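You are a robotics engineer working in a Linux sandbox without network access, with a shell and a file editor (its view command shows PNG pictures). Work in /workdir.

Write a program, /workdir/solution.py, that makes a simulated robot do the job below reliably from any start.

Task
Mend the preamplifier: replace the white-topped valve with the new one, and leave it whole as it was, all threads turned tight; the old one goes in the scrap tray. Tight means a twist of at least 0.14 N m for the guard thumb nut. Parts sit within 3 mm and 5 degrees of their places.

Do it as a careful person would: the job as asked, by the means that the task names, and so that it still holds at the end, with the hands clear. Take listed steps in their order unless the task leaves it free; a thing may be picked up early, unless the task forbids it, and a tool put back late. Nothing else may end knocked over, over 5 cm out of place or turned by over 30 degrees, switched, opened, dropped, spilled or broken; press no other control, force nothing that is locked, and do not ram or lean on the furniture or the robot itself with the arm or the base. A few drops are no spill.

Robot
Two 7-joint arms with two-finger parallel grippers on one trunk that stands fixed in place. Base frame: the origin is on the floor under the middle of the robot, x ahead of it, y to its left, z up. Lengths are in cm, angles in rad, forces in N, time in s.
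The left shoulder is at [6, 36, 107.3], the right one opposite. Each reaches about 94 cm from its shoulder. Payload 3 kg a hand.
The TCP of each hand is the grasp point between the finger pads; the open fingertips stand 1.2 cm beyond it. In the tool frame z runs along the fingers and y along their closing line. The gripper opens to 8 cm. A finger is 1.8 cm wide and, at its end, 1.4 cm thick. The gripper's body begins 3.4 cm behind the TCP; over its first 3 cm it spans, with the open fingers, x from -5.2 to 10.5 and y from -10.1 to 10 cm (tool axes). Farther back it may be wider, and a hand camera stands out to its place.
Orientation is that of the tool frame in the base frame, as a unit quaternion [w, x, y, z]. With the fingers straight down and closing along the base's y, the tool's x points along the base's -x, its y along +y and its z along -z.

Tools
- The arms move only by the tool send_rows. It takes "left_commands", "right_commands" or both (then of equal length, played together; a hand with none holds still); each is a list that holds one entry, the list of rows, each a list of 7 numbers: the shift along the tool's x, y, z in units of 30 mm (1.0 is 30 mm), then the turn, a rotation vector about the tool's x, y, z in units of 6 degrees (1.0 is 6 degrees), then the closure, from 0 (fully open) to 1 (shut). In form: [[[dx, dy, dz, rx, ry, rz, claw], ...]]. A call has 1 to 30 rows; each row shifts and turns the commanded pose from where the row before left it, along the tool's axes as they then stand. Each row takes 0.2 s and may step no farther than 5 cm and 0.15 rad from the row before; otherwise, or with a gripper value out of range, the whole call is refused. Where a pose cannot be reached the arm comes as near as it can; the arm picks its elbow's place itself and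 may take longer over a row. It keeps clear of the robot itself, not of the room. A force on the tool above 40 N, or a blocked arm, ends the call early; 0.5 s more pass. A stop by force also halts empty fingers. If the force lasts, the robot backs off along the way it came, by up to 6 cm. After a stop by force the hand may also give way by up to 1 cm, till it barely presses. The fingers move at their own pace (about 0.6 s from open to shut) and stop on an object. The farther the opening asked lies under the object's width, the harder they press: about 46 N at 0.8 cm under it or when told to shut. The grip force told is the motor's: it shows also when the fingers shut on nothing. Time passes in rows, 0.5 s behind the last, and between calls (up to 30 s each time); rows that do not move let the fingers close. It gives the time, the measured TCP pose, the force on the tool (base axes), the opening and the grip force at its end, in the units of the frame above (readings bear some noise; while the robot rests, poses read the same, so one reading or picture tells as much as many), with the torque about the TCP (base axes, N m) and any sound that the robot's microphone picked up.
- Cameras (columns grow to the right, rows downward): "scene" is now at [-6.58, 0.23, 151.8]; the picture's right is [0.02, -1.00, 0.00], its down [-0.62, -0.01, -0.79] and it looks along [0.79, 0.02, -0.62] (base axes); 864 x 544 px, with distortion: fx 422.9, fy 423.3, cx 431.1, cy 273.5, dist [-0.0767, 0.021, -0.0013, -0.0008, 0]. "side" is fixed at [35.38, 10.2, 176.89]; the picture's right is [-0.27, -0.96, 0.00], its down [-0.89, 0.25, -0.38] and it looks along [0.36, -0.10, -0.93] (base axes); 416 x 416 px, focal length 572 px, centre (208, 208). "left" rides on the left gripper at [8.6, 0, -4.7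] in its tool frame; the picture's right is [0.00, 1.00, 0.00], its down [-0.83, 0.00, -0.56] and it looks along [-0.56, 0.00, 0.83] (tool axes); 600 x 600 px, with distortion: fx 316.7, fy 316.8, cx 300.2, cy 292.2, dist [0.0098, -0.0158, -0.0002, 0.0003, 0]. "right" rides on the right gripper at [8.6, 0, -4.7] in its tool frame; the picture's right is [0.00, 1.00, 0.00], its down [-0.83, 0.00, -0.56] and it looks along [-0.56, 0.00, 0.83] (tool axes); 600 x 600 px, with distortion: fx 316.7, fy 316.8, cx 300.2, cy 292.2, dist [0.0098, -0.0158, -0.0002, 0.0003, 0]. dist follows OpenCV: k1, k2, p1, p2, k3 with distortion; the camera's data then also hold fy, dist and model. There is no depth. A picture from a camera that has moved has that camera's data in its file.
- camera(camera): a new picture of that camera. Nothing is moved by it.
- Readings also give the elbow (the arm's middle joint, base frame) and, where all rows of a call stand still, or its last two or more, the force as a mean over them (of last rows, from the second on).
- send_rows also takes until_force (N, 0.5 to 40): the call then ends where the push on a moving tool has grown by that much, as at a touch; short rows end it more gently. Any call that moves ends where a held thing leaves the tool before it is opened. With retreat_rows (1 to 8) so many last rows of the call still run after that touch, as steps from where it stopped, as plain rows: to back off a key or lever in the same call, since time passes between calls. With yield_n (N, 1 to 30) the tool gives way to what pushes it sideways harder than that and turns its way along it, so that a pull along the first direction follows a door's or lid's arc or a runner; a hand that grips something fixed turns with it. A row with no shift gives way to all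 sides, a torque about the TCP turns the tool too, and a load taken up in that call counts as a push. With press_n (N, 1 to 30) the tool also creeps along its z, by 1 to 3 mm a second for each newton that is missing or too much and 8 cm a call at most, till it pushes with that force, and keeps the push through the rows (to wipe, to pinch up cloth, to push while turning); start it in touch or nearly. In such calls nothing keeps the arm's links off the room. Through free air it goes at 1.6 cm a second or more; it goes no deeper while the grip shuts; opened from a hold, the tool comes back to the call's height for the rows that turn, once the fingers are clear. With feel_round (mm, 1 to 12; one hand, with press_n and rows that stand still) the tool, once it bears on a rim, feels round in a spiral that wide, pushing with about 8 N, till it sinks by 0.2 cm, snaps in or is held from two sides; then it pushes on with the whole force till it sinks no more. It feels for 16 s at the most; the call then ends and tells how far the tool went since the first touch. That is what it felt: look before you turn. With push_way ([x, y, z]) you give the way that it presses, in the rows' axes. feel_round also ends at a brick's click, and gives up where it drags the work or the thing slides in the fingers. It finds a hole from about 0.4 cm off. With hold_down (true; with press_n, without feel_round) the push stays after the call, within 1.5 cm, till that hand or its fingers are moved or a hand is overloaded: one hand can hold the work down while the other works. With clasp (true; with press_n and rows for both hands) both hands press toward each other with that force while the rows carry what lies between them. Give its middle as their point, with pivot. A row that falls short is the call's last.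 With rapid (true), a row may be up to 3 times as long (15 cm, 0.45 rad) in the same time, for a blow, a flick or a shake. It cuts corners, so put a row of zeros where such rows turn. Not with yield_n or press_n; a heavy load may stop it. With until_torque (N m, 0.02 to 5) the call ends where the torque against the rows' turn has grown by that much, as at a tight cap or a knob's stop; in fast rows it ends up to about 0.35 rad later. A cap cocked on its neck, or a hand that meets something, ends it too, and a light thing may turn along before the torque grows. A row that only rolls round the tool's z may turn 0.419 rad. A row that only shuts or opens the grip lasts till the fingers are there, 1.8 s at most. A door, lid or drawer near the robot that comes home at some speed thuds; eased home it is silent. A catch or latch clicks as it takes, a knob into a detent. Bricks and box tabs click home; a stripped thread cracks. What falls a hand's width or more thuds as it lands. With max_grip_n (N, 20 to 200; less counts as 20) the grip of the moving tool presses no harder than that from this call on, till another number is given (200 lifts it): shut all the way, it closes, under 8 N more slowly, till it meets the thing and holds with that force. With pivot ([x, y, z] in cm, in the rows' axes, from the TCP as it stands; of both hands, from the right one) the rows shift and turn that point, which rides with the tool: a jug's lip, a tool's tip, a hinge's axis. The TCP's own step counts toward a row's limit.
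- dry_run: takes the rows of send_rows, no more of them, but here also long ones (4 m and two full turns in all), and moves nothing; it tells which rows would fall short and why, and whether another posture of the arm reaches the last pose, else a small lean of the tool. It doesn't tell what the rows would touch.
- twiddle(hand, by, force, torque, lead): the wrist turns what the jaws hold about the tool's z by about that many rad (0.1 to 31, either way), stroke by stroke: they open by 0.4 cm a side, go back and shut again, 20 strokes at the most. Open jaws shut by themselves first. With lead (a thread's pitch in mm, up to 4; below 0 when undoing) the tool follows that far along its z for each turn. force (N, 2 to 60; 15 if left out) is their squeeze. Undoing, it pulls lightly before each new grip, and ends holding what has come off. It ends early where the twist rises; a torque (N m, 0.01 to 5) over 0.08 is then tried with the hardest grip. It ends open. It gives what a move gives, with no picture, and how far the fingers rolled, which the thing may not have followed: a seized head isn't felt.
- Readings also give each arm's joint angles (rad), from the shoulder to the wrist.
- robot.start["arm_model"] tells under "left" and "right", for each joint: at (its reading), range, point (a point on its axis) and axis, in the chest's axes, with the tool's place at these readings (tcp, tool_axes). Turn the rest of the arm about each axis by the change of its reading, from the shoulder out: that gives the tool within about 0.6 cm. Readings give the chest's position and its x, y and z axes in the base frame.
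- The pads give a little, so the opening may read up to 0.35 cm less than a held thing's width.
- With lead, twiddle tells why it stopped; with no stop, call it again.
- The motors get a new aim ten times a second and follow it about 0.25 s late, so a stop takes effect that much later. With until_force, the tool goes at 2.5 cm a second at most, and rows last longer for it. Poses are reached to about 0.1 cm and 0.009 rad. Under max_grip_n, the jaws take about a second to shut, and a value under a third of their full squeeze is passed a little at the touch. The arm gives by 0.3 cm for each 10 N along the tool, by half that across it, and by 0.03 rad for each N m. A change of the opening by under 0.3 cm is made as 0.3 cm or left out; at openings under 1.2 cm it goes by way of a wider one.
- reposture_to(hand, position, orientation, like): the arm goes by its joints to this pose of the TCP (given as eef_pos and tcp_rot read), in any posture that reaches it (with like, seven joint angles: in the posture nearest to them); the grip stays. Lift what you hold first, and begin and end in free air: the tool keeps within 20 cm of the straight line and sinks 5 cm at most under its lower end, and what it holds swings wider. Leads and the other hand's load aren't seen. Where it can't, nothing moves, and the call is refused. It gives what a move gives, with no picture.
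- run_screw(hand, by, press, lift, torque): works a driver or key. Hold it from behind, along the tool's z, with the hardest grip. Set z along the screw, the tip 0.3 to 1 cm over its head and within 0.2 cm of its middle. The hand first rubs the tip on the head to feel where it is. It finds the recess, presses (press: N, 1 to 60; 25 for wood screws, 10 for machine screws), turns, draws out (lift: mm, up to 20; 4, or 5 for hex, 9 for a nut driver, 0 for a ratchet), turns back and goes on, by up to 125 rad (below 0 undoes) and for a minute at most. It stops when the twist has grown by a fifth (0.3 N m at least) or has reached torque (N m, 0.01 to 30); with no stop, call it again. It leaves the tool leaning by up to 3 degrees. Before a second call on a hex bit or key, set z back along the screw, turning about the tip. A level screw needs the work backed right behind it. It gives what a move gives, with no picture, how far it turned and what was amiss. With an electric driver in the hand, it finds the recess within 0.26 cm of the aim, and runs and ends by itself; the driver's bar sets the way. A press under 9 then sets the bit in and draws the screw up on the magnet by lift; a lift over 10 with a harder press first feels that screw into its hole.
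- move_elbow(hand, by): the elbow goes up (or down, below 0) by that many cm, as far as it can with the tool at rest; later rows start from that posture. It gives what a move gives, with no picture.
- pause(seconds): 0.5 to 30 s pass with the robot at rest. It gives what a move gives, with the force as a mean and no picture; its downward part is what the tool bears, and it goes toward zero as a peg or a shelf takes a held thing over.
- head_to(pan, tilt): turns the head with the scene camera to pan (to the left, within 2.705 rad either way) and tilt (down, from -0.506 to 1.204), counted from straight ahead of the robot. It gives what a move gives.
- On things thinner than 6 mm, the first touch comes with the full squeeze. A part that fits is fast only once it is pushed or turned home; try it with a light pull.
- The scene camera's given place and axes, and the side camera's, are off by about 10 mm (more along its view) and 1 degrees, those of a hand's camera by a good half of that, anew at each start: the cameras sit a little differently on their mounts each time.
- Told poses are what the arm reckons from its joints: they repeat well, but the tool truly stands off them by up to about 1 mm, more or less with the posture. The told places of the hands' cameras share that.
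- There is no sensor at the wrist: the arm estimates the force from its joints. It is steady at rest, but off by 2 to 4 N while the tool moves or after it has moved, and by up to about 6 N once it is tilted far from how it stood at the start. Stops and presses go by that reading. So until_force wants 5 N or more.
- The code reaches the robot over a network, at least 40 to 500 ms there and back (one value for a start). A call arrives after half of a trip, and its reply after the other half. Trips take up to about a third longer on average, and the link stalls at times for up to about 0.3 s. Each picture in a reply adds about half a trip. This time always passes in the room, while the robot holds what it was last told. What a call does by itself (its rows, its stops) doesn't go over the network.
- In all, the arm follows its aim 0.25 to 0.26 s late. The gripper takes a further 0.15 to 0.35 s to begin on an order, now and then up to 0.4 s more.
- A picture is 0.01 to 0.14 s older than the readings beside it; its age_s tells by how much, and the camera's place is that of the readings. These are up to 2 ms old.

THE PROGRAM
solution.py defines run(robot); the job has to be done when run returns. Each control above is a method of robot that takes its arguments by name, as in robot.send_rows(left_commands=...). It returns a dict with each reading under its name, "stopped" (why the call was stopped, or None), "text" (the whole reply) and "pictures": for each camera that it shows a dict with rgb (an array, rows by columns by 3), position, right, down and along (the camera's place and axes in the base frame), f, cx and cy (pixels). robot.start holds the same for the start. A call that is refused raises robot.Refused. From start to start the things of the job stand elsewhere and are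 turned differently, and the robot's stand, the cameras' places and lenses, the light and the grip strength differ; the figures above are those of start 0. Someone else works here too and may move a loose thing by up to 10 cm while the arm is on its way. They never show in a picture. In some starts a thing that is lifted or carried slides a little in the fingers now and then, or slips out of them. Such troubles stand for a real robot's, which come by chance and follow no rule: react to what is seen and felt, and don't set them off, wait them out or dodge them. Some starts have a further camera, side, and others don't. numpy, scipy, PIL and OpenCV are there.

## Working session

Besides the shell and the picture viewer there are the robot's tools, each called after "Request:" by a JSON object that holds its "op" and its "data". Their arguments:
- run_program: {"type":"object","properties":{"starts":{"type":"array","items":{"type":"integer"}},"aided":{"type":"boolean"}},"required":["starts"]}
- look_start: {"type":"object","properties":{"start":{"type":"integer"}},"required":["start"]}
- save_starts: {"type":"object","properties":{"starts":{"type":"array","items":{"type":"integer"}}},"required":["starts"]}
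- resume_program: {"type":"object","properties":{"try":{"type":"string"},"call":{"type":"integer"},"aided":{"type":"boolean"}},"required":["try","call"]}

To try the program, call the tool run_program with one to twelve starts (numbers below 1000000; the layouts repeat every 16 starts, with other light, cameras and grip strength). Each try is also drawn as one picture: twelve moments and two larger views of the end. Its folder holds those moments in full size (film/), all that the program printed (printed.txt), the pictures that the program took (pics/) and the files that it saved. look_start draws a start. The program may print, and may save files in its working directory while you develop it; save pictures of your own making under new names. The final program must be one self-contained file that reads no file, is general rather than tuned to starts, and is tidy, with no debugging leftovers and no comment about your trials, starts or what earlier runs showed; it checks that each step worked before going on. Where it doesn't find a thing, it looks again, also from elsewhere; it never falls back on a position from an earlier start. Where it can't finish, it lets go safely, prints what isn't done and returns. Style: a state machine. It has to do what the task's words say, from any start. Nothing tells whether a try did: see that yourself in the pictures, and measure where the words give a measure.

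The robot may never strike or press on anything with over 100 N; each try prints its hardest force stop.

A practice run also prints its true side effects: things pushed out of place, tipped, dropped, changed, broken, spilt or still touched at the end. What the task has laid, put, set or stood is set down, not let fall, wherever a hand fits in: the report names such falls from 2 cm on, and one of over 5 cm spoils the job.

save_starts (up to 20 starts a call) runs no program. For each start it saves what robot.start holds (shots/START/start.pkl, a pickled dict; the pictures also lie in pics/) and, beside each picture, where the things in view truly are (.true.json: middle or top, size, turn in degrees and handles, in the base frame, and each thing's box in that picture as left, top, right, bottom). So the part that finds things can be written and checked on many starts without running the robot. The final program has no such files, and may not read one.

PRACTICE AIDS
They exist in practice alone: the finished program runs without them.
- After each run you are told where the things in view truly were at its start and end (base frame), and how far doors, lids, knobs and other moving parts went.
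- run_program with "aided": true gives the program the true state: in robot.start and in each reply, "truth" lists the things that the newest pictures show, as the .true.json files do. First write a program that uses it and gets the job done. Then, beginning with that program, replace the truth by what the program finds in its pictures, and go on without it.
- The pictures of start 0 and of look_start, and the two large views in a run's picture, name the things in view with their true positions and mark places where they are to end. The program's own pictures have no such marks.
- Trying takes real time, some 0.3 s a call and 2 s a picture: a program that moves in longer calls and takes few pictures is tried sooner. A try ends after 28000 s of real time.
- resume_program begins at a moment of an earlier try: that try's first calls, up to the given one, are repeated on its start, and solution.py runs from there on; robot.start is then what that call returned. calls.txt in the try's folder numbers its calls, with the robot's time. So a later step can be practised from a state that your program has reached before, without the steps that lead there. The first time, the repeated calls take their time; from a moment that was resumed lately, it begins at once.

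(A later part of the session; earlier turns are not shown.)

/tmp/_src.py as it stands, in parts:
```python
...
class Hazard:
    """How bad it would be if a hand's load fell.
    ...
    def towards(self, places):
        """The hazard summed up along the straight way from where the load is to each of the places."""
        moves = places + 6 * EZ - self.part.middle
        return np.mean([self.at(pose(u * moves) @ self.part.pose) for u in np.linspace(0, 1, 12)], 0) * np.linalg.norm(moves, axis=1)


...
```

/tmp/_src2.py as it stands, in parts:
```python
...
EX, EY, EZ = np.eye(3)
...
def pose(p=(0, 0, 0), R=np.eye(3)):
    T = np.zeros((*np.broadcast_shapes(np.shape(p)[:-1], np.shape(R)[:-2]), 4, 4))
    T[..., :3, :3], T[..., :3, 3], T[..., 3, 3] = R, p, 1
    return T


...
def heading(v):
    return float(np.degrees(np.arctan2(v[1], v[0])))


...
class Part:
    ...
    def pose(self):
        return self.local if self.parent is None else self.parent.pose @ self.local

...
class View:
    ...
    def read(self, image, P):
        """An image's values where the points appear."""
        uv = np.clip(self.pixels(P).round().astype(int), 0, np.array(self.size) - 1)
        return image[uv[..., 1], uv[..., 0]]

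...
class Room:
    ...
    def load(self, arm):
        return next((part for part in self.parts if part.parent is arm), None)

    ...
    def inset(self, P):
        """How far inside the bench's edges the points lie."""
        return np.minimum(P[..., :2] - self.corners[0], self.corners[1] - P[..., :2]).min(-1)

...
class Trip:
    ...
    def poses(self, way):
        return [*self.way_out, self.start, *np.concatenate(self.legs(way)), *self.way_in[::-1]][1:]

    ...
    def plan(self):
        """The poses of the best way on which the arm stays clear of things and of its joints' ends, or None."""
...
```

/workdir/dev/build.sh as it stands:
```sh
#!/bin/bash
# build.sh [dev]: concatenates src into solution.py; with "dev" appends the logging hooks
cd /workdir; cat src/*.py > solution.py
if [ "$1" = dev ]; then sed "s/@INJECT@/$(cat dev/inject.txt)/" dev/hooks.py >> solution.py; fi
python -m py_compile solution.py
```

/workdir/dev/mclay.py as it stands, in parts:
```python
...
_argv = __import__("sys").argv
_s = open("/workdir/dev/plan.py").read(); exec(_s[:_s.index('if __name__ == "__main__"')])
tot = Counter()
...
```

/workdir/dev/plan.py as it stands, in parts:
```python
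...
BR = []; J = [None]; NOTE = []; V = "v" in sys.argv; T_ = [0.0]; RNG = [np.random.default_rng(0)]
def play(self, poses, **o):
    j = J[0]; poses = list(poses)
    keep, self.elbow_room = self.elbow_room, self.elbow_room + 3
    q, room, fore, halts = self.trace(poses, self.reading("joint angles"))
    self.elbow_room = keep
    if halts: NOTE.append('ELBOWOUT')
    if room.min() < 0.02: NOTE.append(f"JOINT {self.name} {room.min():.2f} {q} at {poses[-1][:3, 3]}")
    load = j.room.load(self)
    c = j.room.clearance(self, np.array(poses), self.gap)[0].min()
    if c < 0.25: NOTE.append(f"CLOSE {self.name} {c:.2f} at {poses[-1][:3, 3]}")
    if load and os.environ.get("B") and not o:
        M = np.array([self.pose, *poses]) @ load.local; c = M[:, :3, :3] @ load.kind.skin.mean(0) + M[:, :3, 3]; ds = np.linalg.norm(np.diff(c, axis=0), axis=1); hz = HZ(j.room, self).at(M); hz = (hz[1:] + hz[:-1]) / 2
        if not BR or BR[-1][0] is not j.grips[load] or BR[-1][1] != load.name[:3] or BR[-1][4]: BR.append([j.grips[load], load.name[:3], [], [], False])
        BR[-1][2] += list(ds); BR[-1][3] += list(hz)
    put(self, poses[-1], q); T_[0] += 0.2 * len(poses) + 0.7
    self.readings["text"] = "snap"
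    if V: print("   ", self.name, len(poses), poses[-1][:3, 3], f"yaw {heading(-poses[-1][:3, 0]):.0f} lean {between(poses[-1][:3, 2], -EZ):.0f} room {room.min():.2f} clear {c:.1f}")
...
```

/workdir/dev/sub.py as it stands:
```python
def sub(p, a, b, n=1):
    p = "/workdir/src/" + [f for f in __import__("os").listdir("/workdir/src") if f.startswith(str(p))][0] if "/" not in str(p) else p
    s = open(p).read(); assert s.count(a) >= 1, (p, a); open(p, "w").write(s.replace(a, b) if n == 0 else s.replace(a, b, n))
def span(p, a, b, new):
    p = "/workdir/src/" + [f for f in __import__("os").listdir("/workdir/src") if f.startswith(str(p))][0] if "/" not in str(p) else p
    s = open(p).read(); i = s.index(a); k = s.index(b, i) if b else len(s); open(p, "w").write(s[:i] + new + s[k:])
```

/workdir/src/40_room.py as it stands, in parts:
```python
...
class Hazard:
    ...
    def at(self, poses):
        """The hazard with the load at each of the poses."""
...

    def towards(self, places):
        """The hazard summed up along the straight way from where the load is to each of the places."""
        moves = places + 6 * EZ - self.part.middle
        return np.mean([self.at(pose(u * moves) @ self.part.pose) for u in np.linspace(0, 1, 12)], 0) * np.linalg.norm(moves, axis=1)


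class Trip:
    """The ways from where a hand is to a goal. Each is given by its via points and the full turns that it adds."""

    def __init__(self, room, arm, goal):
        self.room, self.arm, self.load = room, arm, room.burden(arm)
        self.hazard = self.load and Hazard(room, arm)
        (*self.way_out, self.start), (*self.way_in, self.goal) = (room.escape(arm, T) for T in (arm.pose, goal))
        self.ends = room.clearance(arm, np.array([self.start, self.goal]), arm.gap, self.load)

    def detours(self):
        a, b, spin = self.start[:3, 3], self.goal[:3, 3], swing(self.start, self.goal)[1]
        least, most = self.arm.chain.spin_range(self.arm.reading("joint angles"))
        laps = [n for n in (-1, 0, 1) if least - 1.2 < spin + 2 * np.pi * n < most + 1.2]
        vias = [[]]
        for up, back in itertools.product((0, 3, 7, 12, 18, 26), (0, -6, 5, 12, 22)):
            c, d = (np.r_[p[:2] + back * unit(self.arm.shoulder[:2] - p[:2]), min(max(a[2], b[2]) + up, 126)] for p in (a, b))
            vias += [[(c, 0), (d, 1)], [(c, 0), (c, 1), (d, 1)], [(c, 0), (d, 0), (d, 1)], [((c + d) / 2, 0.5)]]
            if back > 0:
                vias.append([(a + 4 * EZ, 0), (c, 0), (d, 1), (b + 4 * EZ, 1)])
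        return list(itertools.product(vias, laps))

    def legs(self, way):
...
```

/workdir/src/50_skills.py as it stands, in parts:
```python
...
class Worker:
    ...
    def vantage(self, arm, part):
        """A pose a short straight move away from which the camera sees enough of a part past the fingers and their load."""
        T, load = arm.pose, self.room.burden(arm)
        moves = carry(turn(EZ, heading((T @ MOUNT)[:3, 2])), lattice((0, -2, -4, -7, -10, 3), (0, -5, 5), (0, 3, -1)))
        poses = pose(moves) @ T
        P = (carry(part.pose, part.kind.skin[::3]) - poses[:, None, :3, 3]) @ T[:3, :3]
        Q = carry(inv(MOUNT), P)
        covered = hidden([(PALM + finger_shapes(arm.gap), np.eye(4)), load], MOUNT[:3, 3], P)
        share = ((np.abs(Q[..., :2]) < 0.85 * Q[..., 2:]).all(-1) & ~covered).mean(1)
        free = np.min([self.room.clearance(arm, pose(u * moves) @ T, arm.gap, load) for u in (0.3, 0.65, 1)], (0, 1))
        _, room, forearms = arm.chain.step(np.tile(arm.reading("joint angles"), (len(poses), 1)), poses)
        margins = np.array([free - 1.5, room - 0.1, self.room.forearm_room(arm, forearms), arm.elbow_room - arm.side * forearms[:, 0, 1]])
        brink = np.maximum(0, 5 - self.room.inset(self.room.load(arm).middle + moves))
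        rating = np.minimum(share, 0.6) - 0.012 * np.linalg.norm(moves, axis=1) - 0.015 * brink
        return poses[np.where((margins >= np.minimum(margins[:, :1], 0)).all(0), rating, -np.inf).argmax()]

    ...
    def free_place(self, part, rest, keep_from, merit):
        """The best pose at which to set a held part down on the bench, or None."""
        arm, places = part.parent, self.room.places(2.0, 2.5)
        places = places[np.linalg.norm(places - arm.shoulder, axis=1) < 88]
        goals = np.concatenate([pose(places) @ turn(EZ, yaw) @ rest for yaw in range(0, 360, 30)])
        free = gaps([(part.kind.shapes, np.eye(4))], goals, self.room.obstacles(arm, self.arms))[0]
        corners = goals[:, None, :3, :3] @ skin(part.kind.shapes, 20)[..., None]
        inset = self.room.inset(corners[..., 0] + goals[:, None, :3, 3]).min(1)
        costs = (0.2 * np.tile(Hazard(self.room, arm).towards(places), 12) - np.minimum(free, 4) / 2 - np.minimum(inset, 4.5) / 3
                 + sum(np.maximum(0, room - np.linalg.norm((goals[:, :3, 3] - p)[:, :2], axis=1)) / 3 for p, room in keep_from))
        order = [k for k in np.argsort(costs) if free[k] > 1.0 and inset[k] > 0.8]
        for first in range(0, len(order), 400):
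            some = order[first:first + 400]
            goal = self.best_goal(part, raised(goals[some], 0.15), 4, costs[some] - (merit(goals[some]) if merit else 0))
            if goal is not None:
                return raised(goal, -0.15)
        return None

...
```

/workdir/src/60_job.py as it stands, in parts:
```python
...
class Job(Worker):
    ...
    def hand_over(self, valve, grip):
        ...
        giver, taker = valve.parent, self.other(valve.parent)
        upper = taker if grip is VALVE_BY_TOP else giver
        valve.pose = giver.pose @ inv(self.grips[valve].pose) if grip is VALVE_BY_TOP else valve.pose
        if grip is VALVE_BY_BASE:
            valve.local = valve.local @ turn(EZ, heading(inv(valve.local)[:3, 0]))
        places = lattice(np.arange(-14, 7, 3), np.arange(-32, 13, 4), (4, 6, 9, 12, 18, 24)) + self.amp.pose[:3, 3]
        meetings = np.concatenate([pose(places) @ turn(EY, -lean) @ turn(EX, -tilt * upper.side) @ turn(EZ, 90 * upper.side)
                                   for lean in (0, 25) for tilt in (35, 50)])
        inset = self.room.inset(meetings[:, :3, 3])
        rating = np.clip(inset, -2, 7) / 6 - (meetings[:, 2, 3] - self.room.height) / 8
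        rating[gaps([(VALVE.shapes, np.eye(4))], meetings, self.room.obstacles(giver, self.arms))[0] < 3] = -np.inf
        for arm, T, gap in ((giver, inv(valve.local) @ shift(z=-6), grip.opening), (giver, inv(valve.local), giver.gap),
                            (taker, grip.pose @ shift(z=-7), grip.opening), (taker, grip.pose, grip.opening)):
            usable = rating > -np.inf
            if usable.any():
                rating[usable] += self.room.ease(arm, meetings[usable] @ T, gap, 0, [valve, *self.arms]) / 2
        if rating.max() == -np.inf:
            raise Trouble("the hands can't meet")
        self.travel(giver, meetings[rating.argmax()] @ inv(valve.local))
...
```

```bash
cd /workdir; export OMP_NUM_THREADS=1; python - <<'E'
exec(open("dev/sub.py").read())
sub(40, '''        return list(itertools.product(vias, laps))
''', '''        for _ in range(300 if self.load else 0):
            aside, (along, shares) = dice.uniform((-4, -2, 0), (7, 2, 9)), np.sort(dice.beta(0.5, 0.5, (2, 2)))
            vias.append([(a + u * (b - a) + aside, share) for u, share in zip(along, shares)])
        return list(itertools.product(vias, laps))
''')
sub(40, '''        vias = [[]]
''', '''        vias, dice = [[]], self.room.dice
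''')
span(50, '''        brink = np.maximum(0, 5 - self.room.inset(self.room.load''', '''        return poses[np.where((margins''', '''        hazard = Hazard(self.room, arm).along(moves)
        rating = np.minimum(share, 0.6) - 0.006 * np.linalg.norm(moves, axis=1) - 0.04 * hazard
''')
span(40, '''    def towards(self, places):''', '''class Trip:''', '''    def along(self, moves):
        """The hazard summed up along straight moves from where the load is."""
        return np.mean([self.at(pose(u * moves) @ self.part.pose) for u in np.linspace(0, 1, 12)], 0) * np.linalg.norm(moves, axis=1)


''')
sub(50, "Hazard(self.room, arm).towards(places)", "Hazard(self.room, arm).along(places + 6 * EZ - part.middle)")
sub(60, '''        inset = self.room.inset(meetings[:, :3, 3])
        rating = np.clip(inset, -2, 7) / 6 - (meetings[:, 2, 3] - self.room.height) / 8
''', '''        rating = -6 * Hazard(self.room, giver).at(meetings) - (meetings[:, 2, 3] - self.room.height) / 16
''')
E
(B=1 D=1 timeout 550 python dev/plan.py "(0,4,6)" > /tmp/p_a.txt 2>&1 &) ; B=1 D=1 timeout 550 python dev/plan.py "(10,12,2)" > /tmp/p_new.txt 2>&1; sleep 15; grep -hv RISK /tmp/p_a.txt /tmp/p_new.txt | cut -c1-300;  python - <<'E'
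import cv2,numpy as np
ims=[cv2.imread(f"/tmp/top{n}.png")[330:720,150:1150] for n in (0,4,10,12)]
cv2.imwrite("/tmp/a.png",np.vstack(ims))
E
```

```text
     new:37cm/2.7/7% lef:33cm/5.1/18% rig:43cm/4.6/15% gua:47cm/8.4/28% shi:61cm/10.3/26% old:39cm/8.3/26% old:19cm/1.4/7% new:43cm/11.3/17% shi:59cm/10.5/8% gua:58cm/10.9/7% rig:43cm/4.5/5% lef:32cm/4.3/9% SUM 82 FIRST 14.4
0 cpu 29 t 329 Vh[-4,6,-1] l:new l:left@[-2,23] r:right@[6,-37] l:guard@[2,31] l:shield@[-2,39] r:old elb l:new l:shield Vp[0,-3,3] l:guard 
     new:41cm/2.4/5% lef:33cm/4.5/16% rig:42cm/4.6/16% gua:46cm/7.6/26% shi:46cm/9.1/26% old:46cm/11.6/35% old:21cm/1.2/6% new:32cm/11.4/39% shi:48cm/8.8/12% gua:55cm/10.5/6% rig:42cm/4.5/5% lef:32cm/3.9/8% SUM 80 FIRST 16.8
4 cpu 29 t 325 elb Vh[-4,6,-1] l:new l:left@[-2,22] r:right@[6,-36] l:guard@[2,30] l:shield@[4,22] repost r:old elb l:new l:shield Vp[0,-3,3] l:guard 
     new:23cm/1.2/5% new:55cm/3.5/6% lef:36cm/5.1/19% rig:30cm/3.5/12% gua:55cm/10.3/28% shi:38cm/6.4/21% old:44cm/12.1/37% old:22cm/1.4/7% new:33cm/6.7/21% shi:38cm/6.5/16% gua:60cm/11.1/7% rig:29cm/3.5/10% lef:34cm/4.1/7% SUM 75 FIRST 15.0
6 cpu 47 t 343 l:new@[0,25] elb Vh[-3,11,-1] l:new l:left@[-2,25] l:right@[-2,-19] l:guard@[0,35] l:shield@[2,-15] r:old elb elb l:new l:shield Vp[0,-3,3] l:guard 
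     new:22cm/0.8/4% new:50cm/3.5/7% lef:35cm/5.2/19% rig:34cm/4.0/14% gua:47cm/8.2/26% shi:62cm/10.0/25% old:43cm/11.0/33% old:20cm/1.0/5% new:46cm/16.2/24% shi:62cm/9.1/7% gua:55cm/10.0/6% rig:28cm/3.3/12% lef:33cm/3.9/8% SUM 86 FIRST 14.6
10 cpu 47 t 347 l:new@[0,25] elb Vh[-5,8,-1] l:new l:left@[-2,25] l:right@[-2,-17] l:guard@[2,31] l:shield@[-2,41] r:old elb repost l:new l:shield Vp[0,-3,3] l:guard 
     new:37cm/2.8/7% lef:34cm/5.5/20% rig:51cm/8.4/25% gua:67cm/12.5/27% shi:64cm/11.1/27% old:46cm/12.2/35% old:13cm/0.8/6% new:35cm/11.3/35% shi:60cm/10.6/11% gua:74cm/11.9/4% rig:51cm/7.8/7% lef:34cm/4.5/10% SUM 99 FIRST 17.7
12 cpu 32 t 313 Vh[-4,6,0] l:new l:left@[-2,26] l:right@[0,32] l:guard@[0,48] l:shield@[-2,40] repost r:old elb elb l:new l:shield Vp[0,-3,3] l:guard 
     new:18cm/0.8/5% new:33cm/6.1/20% lef:38cm/5.9/20% rig:49cm/4.8/14% gua:56cm/15.2/25% shi:42cm/7.3/23% old:48cm/16.5/49% old:11cm/0.6/6% new:36cm/12.7/37% shi:42cm/7.5/15% gua:62cm/11.0/7% rig:48cm/4.7/5% lef:35cm/3.8/6% SUM 97 FIRST 17.8
2 cpu 38 t 344 l:new@[1,28] Vh[-6,1,-1] l:new l:left@[-2,28] r:right@[6,-42] l:guard@[0,36] l:shield@[6,16] elb repost r:old elb l:new l:shield Vp[0,-3,3] l:guard 
```

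View /tmp/a.png

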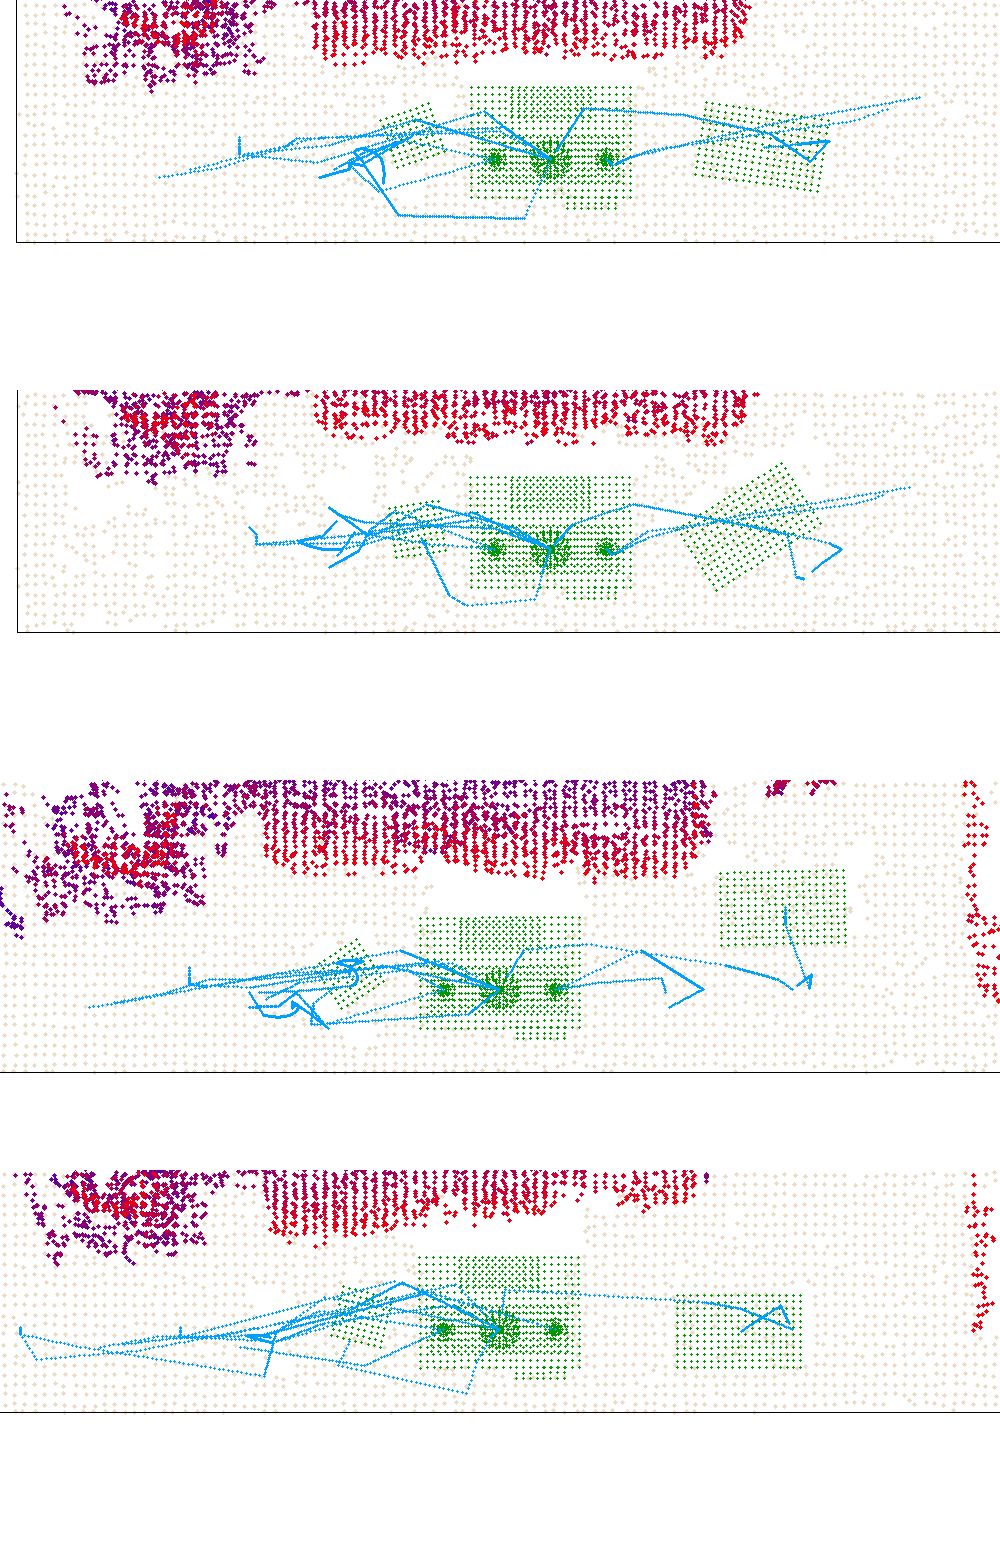

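```bash
cd /workdir; export OMP_NUM_THREADS=1; python - <<'E'
s=open("/workdir/dev/plan.py").read()
s=s.replace('''        BR[-1][2] += list(ds)''','''        if load.name[:3] in os.environ["B"] and ds.sum() > 6: print("  ", load.name, *[f"{(p - j.amp.pose[:3, 3]).round().astype(int).tolist()}y{heading(-T[:3, 0]):.0f}:{100 * z:.0f}".replace(" ", "") for p, z, T in list(zip(c[1:], hz, poses))[::2]], file=sys.__stdout__)
        BR[-1][2] += list(ds)''')
open("/workdir/dev/plan.py","w").write(s)
E
(B=old,new timeout 550 python dev/plan.py "(0,4)" > /tmp/p_a.txt 2>&1 &) ; B=old,new timeout 550 python dev/plan.py "(10,12)" > /tmp/p_new.txt 2>&1; sleep 5; grep -hv "RISK\|cpu\|SUM" /tmp/p_a.txt /tmp/p_new.txt | cut -c1-300
```

```text
   new valve [-2,17,6]y-101:5 [-2,17,6]y-87:8 [-1,17,7]y-73:9 [0,17,8]y-58:10 [0,17,8]y-43:10 [0,17,8]y-36:10 [1,18,8]y-21:10 [1,18,9]y-7:9 [1,18,9]y6:8 [1,19,9]y17:7 [1,19,8]y27:6 [1,19,8]y36:6 [1,20,8]y44:6 [1,20,8]y51:6 [1,20,8]y54:6
   new valve [0,19,8]y61:6 [0,19,7]y65:6 [1,17,8]y76:9 [2,15,8]y100:9 [2,14,9]y124:10
   new valve [1,15,7]y124:9 [-1,18,7]y124:7 [-2,20,7]y124:6
   new valve [-1,18,7]y124:6 [1,15,7]y124:8 [2,14,8]y124:9
   old valve [1,-1,14]y44:26 [3,-2,15]y32:30 [4,-3,17]y21:46 [5,-3,18]y15:45 [5,-7,16]y4:34 [5,-10,13]y-8:24 [4,-13,11]y-19:14 [4,-15,11]y-25:13 [4,-18,10]y-37:12 [3,-20,9]y-49:10 [3,-22,8]y-56:9 [2,-23,8]y-70:8 [1,-24,8]y-85:8 [0,-25,9]y-99:9 [0,-26,9]y-106:9
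   old valve [0,-26,10]y121:10 [0,-27,10]y114:11 [2,-28,7]y103:6 [2,-27,7]y99:6 [2,-26,7]y93:6 [2,-25,6]y88:6 [1,-25,6]y86:6 [1,-21,8]y82:8
   new valve [2,15,8]y-129:9 [1,18,8]y-115:9 [0,20,8]y-102:6 [0,20,7]y-96:6 [-1,19,7]y-84:6 [-1,19,7]y-72:6 [-1,19,7]y-66:5 [-2,18,7]y-53:6 [-3,17,7]y-41:8 [-5,16,7]y-29:13 [-6,15,7]y-22:26 [-6,13,8]y-9:30 [-6,10,9]y4:35 [-6,8,10]y17:48 [-6,5,12]y31:59
   new valve [-6,3,13]y44:60 [-3,1,12]y47:53 [0,0,12]y50:22
   new valve [3,21,6]y12:4 [2,22,6]y22:4 [1,23,6]y27:4 [1,24,6]y38:4 [1,25,5]y42:3 [1,25,6]y52:3 [0,24,6]y60:4 [0,24,6]y67:4
   new valve [0,24,6]y70:4 [0,23,6]y75:4 [0,23,6]y78:4 [0,22,6]y83:4 [0,21,6]y93:4 [0,21,6]y102:4 [1,16,8]y117:7 [2,13,9]y128:9
   new valve [1,15,7]y128:8 [-1,17,7]y128:7 [-2,19,7]y128:6
   new valve [-1,17,7]y128:6 [1,15,7]y128:8 [2,13,8]y128:8
   old valve [0,0,14]y44:29 [1,-1,17]y31:34 [2,-2,19]y19:44 [2,-2,20]y13:62 [4,-6,18]y3:54 [5,-8,17]y-2:36 [4,-11,15]y-14:27 [3,-14,13]y-25:18 [3,-17,11]y-37:13 [2,-20,9]y-50:10 [2,-21,8]y-57:9 [1,-24,7]y-73:7 [-1,-24,7]y-81:8 [-3,-25,8]y-90:8 [-3,-25,9]y-108:9
   old valve [-2,-26,7]y109:7 [-1,-27,6]y110:3 [-1,-28,5]y111:3 [0,-29,5]y112:3 [1,-28,6]y115:3 [1,-25,7]y117:5 [2,-20,8]y123:8
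   new valve [1,13,9]y-126:9 [-1,12,10]y-112:17 [-3,11,12]y-98:19 [-5,10,13]y-85:28 [-6,8,14]y-81:43 [-5,5,14]y-78:68 [-5,2,15]y-75:83 [-2,1,14]y-68:39 [0,0,12]y-60:25
   new valve [-4,17,5]y51:6 [-3,18,5]y37:5 [-2,19,5]y24:4 [-2,20,5]y11:3 [-1,21,5]y5:3 [-2,21,5]y5:4 [-2,21,6]y-8:4 [-2,20,6]y-20:4 [-2,20,6]y-33:4 [-2,20,6]y-46:4 [-2,20,6]y-60:4 [-2,20,6]y-74:4 [-2,20,6]y-87:4 [-2,21,5]y-100:3 [-3,21,5]y-112:3
   new valve [0,24,6]y-180:3 [0,21,7]y-167:4 [0,18,8]y-155:7 [0,15,10]y-142:9 [0,15,10]y-136:10 [1,14,10]y-123:10 [1,14,10]y-110:9 [1,14,10]y-98:9 [2,14,10]y-84:9 [2,15,10]y-70:9 [2,15,9]y-54:8 [2,16,9]y-37:8 [3,16,9]y-19:8 [3,16,9]y-11:8 [3,16,9]y3:8
   new valve [1,16,7]y154:8 [-1,19,7]y154:7 [-3,22,7]y153:7 [-4,23,7]y153:10
   new valve [-3,22,7]y-57:8 [-1,19,7]y-57:6 [1,16,7]y-57:8 [2,15,8]y-57:8
   old valve [1,-1,15]y-50:27 [4,-2,19]y-51:51 [4,-6,18]y-53:52 [5,-9,17]y-56:34 [4,-16,16]y-63:23 [2,-23,15]y-70:20 [2,-23,13]y-75:18 [2,-25,11]y-86:10 [1,-27,9]y-100:6 [1,-28,8]y-108:4 [0,-29,8]y-117:5
   old valve [0,-30,7]y106:4 [1,-31,6]y100:3 [2,-31,5]y98:2 [1,-31,5]y95:2 [0,-31,5]y94:2 [4,-29,8]y92:5 [6,-29,9]y91:7 [8,-29,8]y91:7
   new valve [0,17,8]y-116:9 [-1,19,8]y-109:10 [-4,19,12]y-96:16 [-3,17,13]y-89:25 [-3,12,16]y-76:34 [-3,8,19]y-63:58 [-2,3,22]y-50:76 [-2,2,19]y-50:74 [-1,1,14]y-50:36 [0,0,12]y-50:22
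   new valve [-1,23,6]y10:5 [-1,23,6]y22:5 [-1,24,6]y34:5 [-1,24,6]y44:5 [-1,25,6]y52:5 [-1,25,6]y59:5 [-1,25,6]y65:5 [-1,25,6]y70:5 [-1,25,6]y73:5 [-1,24,6]y79:5 [-1,23,6]y90:6 [0,20,7]y97:6 [1,14,9]y121:10 [1,14,8]y121:9
   new valve [0,15,8]y121:9 [-1,18,8]y121:10 [-2,20,8]y121:8
   new valve [-1,18,8]y121:8 [0,15,8]y121:10 [1,14,8]y121:9
   old valve [2,0,16]y-50:29 [4,-1,18]y-50:55 [4,-7,18]y-58:44 [3,-14,17]y-65:29 [3,-20,16]y-74:26 [3,-22,14]y-79:21 [2,-24,9]y-90:10 [2,-25,9]y-96:8 [1,-28,9]y-110:8 [0,-29,9]y-117:8
   old valve [1,-29,8]y106:7 [2,-28,7]y99:6 [2,-28,6]y97:5 [1,-26,7]y94:6 [0,-25,8]y91:7 [0,-24,8]y90:8
   new valve [-1,15,9]y-99:13 [-4,16,10]y-100:17 [-5,10,12]y-113:26 [-6,3,14]y-126:77 [-3,2,13]y-128:56 [-1,1,12]y-130:33 [0,0,12]y-130:23
```

```bash
cd /workdir; export OMP_NUM_THREADS=1; (B=1 timeout 570 python dev/plan.py "range(1,16,2)" > /tmp/p_a.txt 2>&1 &) ; B=1 timeout 570 python dev/plan.py "(8,14,0,2,4,6,10,12)" 3 > /tmp/p_new.txt 2>&1; sleep 20; cat /tmp/p_a.txt /tmp/p_new.txt | grep -v RISK | sed 's/^ .*SUM/   SUM/' | cut -c1-260
```

```text
   SUM 85 FIRST 16.7
1 cpu 28 t 301 Vh[-5,9,-1] l:new l:left@[0,27] l:right@[-2,-19] l:guard@[-2,41] l:shield@[4,-15] repost r:old elb l:new l:shield Vp[0,-3,3] l:guard 
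   SUM 62 FIRST 14.1
3 cpu 29 t 312 elb Vh[-8,3,-1] l:new l:left@[-2,21] l:right@[-2,-17] l:guard@[0,29] l:shield@[-2,15] r:old elb repost l:new l:shield Vp[0,-3,3] l:guard 
   SUM 70 FIRST 14.6
5 cpu 34 t 331 l:new@[1,24] elb Vh[-6,3,-1] l:new l:left@[2,26] l:right@[-2,-16] l:guard@[0,34] l:shield@[4,-14] r:old repost l:new l:shield Vp[0,-3,3] l:guard 
   SUM 101 FIRST 17.1
7 cpu 45 t 307 Vh[-5,7,-1] l:new l:left@[0,23] l:right@[-2,-21] l:guard@[2,31] l:shield@[2,-15] repost r:old elb l:new l:shield Vp[0,-3,3] l:guard repost 
   SUM 65 FIRST 12.1
9 cpu 43 t 348 l:new@[0,24] elb Vh[-6,8,-1] l:new l:left@[-2,26] r:right@[8,-38] l:guard@[4,24] l:shield@[0,32] r:old elb elb l:new l:shield Vp[0,-3,3] l:guard repost 
   SUM 91 FIRST 17.6
11 cpu 54 t 320 l:new@[1,25] l:new WRIGGLE l:left@[-2,29] l:right@[-2,-21] l:guard@[2,47] l:shield@[2,-15] repost r:old elb l:new l:shield Vp[0,-3,3] l:guard 
      1x Trying to undo the thumb nuts: the left arm has no free way
   SUM 76 FIRST 15.3
13 cpu 41 t 308 Vh[-7,7,-1] l:new l:left@[-2,28] l:right@[-2,-20] l:guard@[0,36] l:shield@[2,-14] r:old repost nogaze130 l:new l:shield Vp[0,-3,3] l:guard 
   SUM 81 FIRST 13.4
15 cpu 40 t 354 l:new@[0,30] Vh[-4,9,-1] l:new l:left@[0,28] elb r:right@[6,-36] l:guard@[0,36] l:shield@[-2,46] r:old elb l:new l:shield Vp[0,-3,3] l:guard repost 
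   SUM 75 FIRST 14.0
8 cpu 51 t 323 l:new@[0,26] elb Vh[-3,11,-1] l:new l:left@[0,26] l:right@[-4,-20] l:guard@[0,34] l:shield@[0,-14] r:old repost nogaze130 l:new l:shield Vp[0,-3,3] l:guard repost 
   SUM 77 FIRST 16.1
14 cpu 29 t 317 elb Vh[-4,6,-1] l:new l:left@[0,29] l:right@[-4,-15] l:guard@[0,41] l:shield@[6,13] r:old elb l:new l:shield Vp[0,-3,3] l:guard 
   SUM 91 FIRST 18.0
0 cpu 39 t 334 Vh[0,9,-1] l:new l:left@[4,21] r:right@[-2,-15] l:guard@[0,29] l:shield@[-2,47] r:old elb l:new l:shield Vp[0,-3,3] l:guard repost 
   SUM 78 FIRST 16.0
2 cpu 30 t 317 l:new l:left@[-2,22] r:right@[6,-38] l:guard@[0,30] l:shield@[-2,38] repost r:old elb l:new l:shield Vp[0,-3,3] l:guard 
   SUM 104 FIRST 17.7
4 cpu 41 t 330 Vh[-7,-1,-1] l:new l:left@[-2,30] repost r:right@[0,-32] l:guard@[0,44] l:shield@[-2,14] repost r:old elb repost l:new l:shield Vp[0,-3,3] l:guard 
   SUM 89 FIRST 13.9
6 cpu 42 t 346 l:new@[-4,28] Vh[-7,7,-1] l:new repost l:left@[-2,29] l:right@[-2,-17] l:guard@[0,45] l:shield@[-2,35] r:old elb nogaze130 l:new l:shield Vp[0,-3,3] l:guard elb 
   SUM 77 FIRST 15.7
10 cpu 33 t 319 elb Vh[-4,6,-1] l:new l:left@[0,23] l:right@[-4,-15] l:guard@[0,31] l:shield@[-2,41] r:old elb l:new l:shield Vp[0,-3,3] l:guard repost 
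   SUM 89 FIRST 17.7
12 cpu 37 t 302 Vh[0,7,-1] l:new l:left@[2,22] l:right@[0,28] l:guard@[0,48] l:shield@[-2,-14] repost r:old elb elb l:new l:shield Vp[0,-3,3] l:guard 
```

```bash
cd /workdir; export OMP_NUM_THREADS=1; timeout 200 python dev/plan.py "(11,)" v 2>&1 | sed -n 12,34p | cut -c1-200
```

```text
    left 4 [58.89 38.64 81.37] yaw -150 lean 48 room 0.55 clear 1.1
    left 2 [58.89 38.64 81.57] yaw -150 lean 48 room 0.55 clear 1.3
    left 10 [58.89 38.64 83.97] yaw -150 lean 48 room 0.55 clear 1.5
    left 3 [58.89 38.64 85.57] yaw -150 lean 48 room 0.61 clear 4.0
    left 28 [65.61 31.75 90.84] yaw -43 lean 44 room 0.07 clear 2.4
    left 2 [65.61 31.75 89.24] yaw -43 lean 44 room 0.21 clear 2.4
    left 10 [65.61 31.75 87.49] yaw -43 lean 44 room 0.21 clear 2.4
    left 6 [65.61 31.75 92.49] yaw -43 lean 44 room 0.15 clear 2.4
    left 14 [ 62.86  31.78 106.15] yaw -46 lean 56 room 0.24 clear 6.0
Trying to undo the thumb nuts: the left arm has no free way
    left 22 [ 60.99  20.57 100.  ] yaw -30 lean 0 room 0.47 clear 6.0
    left 9 [60.99 20.57 96.  ] yaw -30 lean 0 room 0.96 clear 6.0
    left 10 [60.99 20.57 98.4 ] yaw -30 lean 0 room 0.96 clear 6.0
    left 2 [60.99 20.57 99.  ] yaw -30 lean 0 room 0.98 clear 6.0
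    left 12 [59.27 44.01 85.6 ] yaw -0 lean 0 room 0.81 clear 2.3
    left 8 [59.27 44.01 82.3 ] yaw -0 lean 0 room 0.81 clear 2.6
    left 6 [59.27 44.01 81.55] yaw -0 lean 0 room 0.83 clear 2.5
    left 5 [59.27 44.01 85.55] yaw -0 lean 0 room 0.81 clear 2.7
    left 14 [ 61.     9.37 100.  ] yaw 0 lean 0 room 0.80 clear 3.5
    left 9 [61.    9.37 96.  ] yaw 0 lean 0 room 1.11 clear 6.0
    left 10 [61.    9.37 98.4 ] yaw 0 lean 0 room 1.11 clear 6.0
    left 2 [61.    9.37 99.  ] yaw 0 lean 0 room 1.13 clear 6.0
    left 12 [59.27 -5.99 85.6 ] yaw 0 lean 0 room 0.85 clear 2.2
```

```bash
cd /workdir; export OMP_NUM_THREADS=1; sed -i 's/for _ in range(300 if self.load else 0):/for _ in range(300):/' src/40_room.py; (timeout 200 python dev/plan.py "(11,3)" > /tmp/p_a.txt 2>&1 &); timeout 200 python dev/plan.py "(11,7)" 1 2>&1 | grep -v RISK | cut -c1-250; sleep 8; grep -v RISK /tmp/p_a.txt | cut -c1-250; ./dev/build.sh dev; cp -r src /tmp/src_043
```

```text
11 cpu 41 t 342 elb Vh[-4,6,0] l:new l:left@[-2,27] l:right@[-2,-19] l:guard@[2,-29] l:shield@[0,21] repost r:old repost l:new l:new l:shield Vp[0,-3,3] l:guard repost 
7 cpu 43 t 306 elb Vh[-6,6,-1] l:new l:left@[0,27] l:right@[-2,-19] l:guard@[0,35] l:shield@[4,-15] repost r:old elb l:new l:shield Vp[0,-3,3] l:guard 
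11 cpu 85 t 316 l:new@[1,25] l:new WRIGGLE l:left@[-2,25] l:right@[-2,-21] l:guard@[2,47] l:shield@[2,-15] repost r:old elb l:new l:shield Vp[0,-3,3] l:guard 
```

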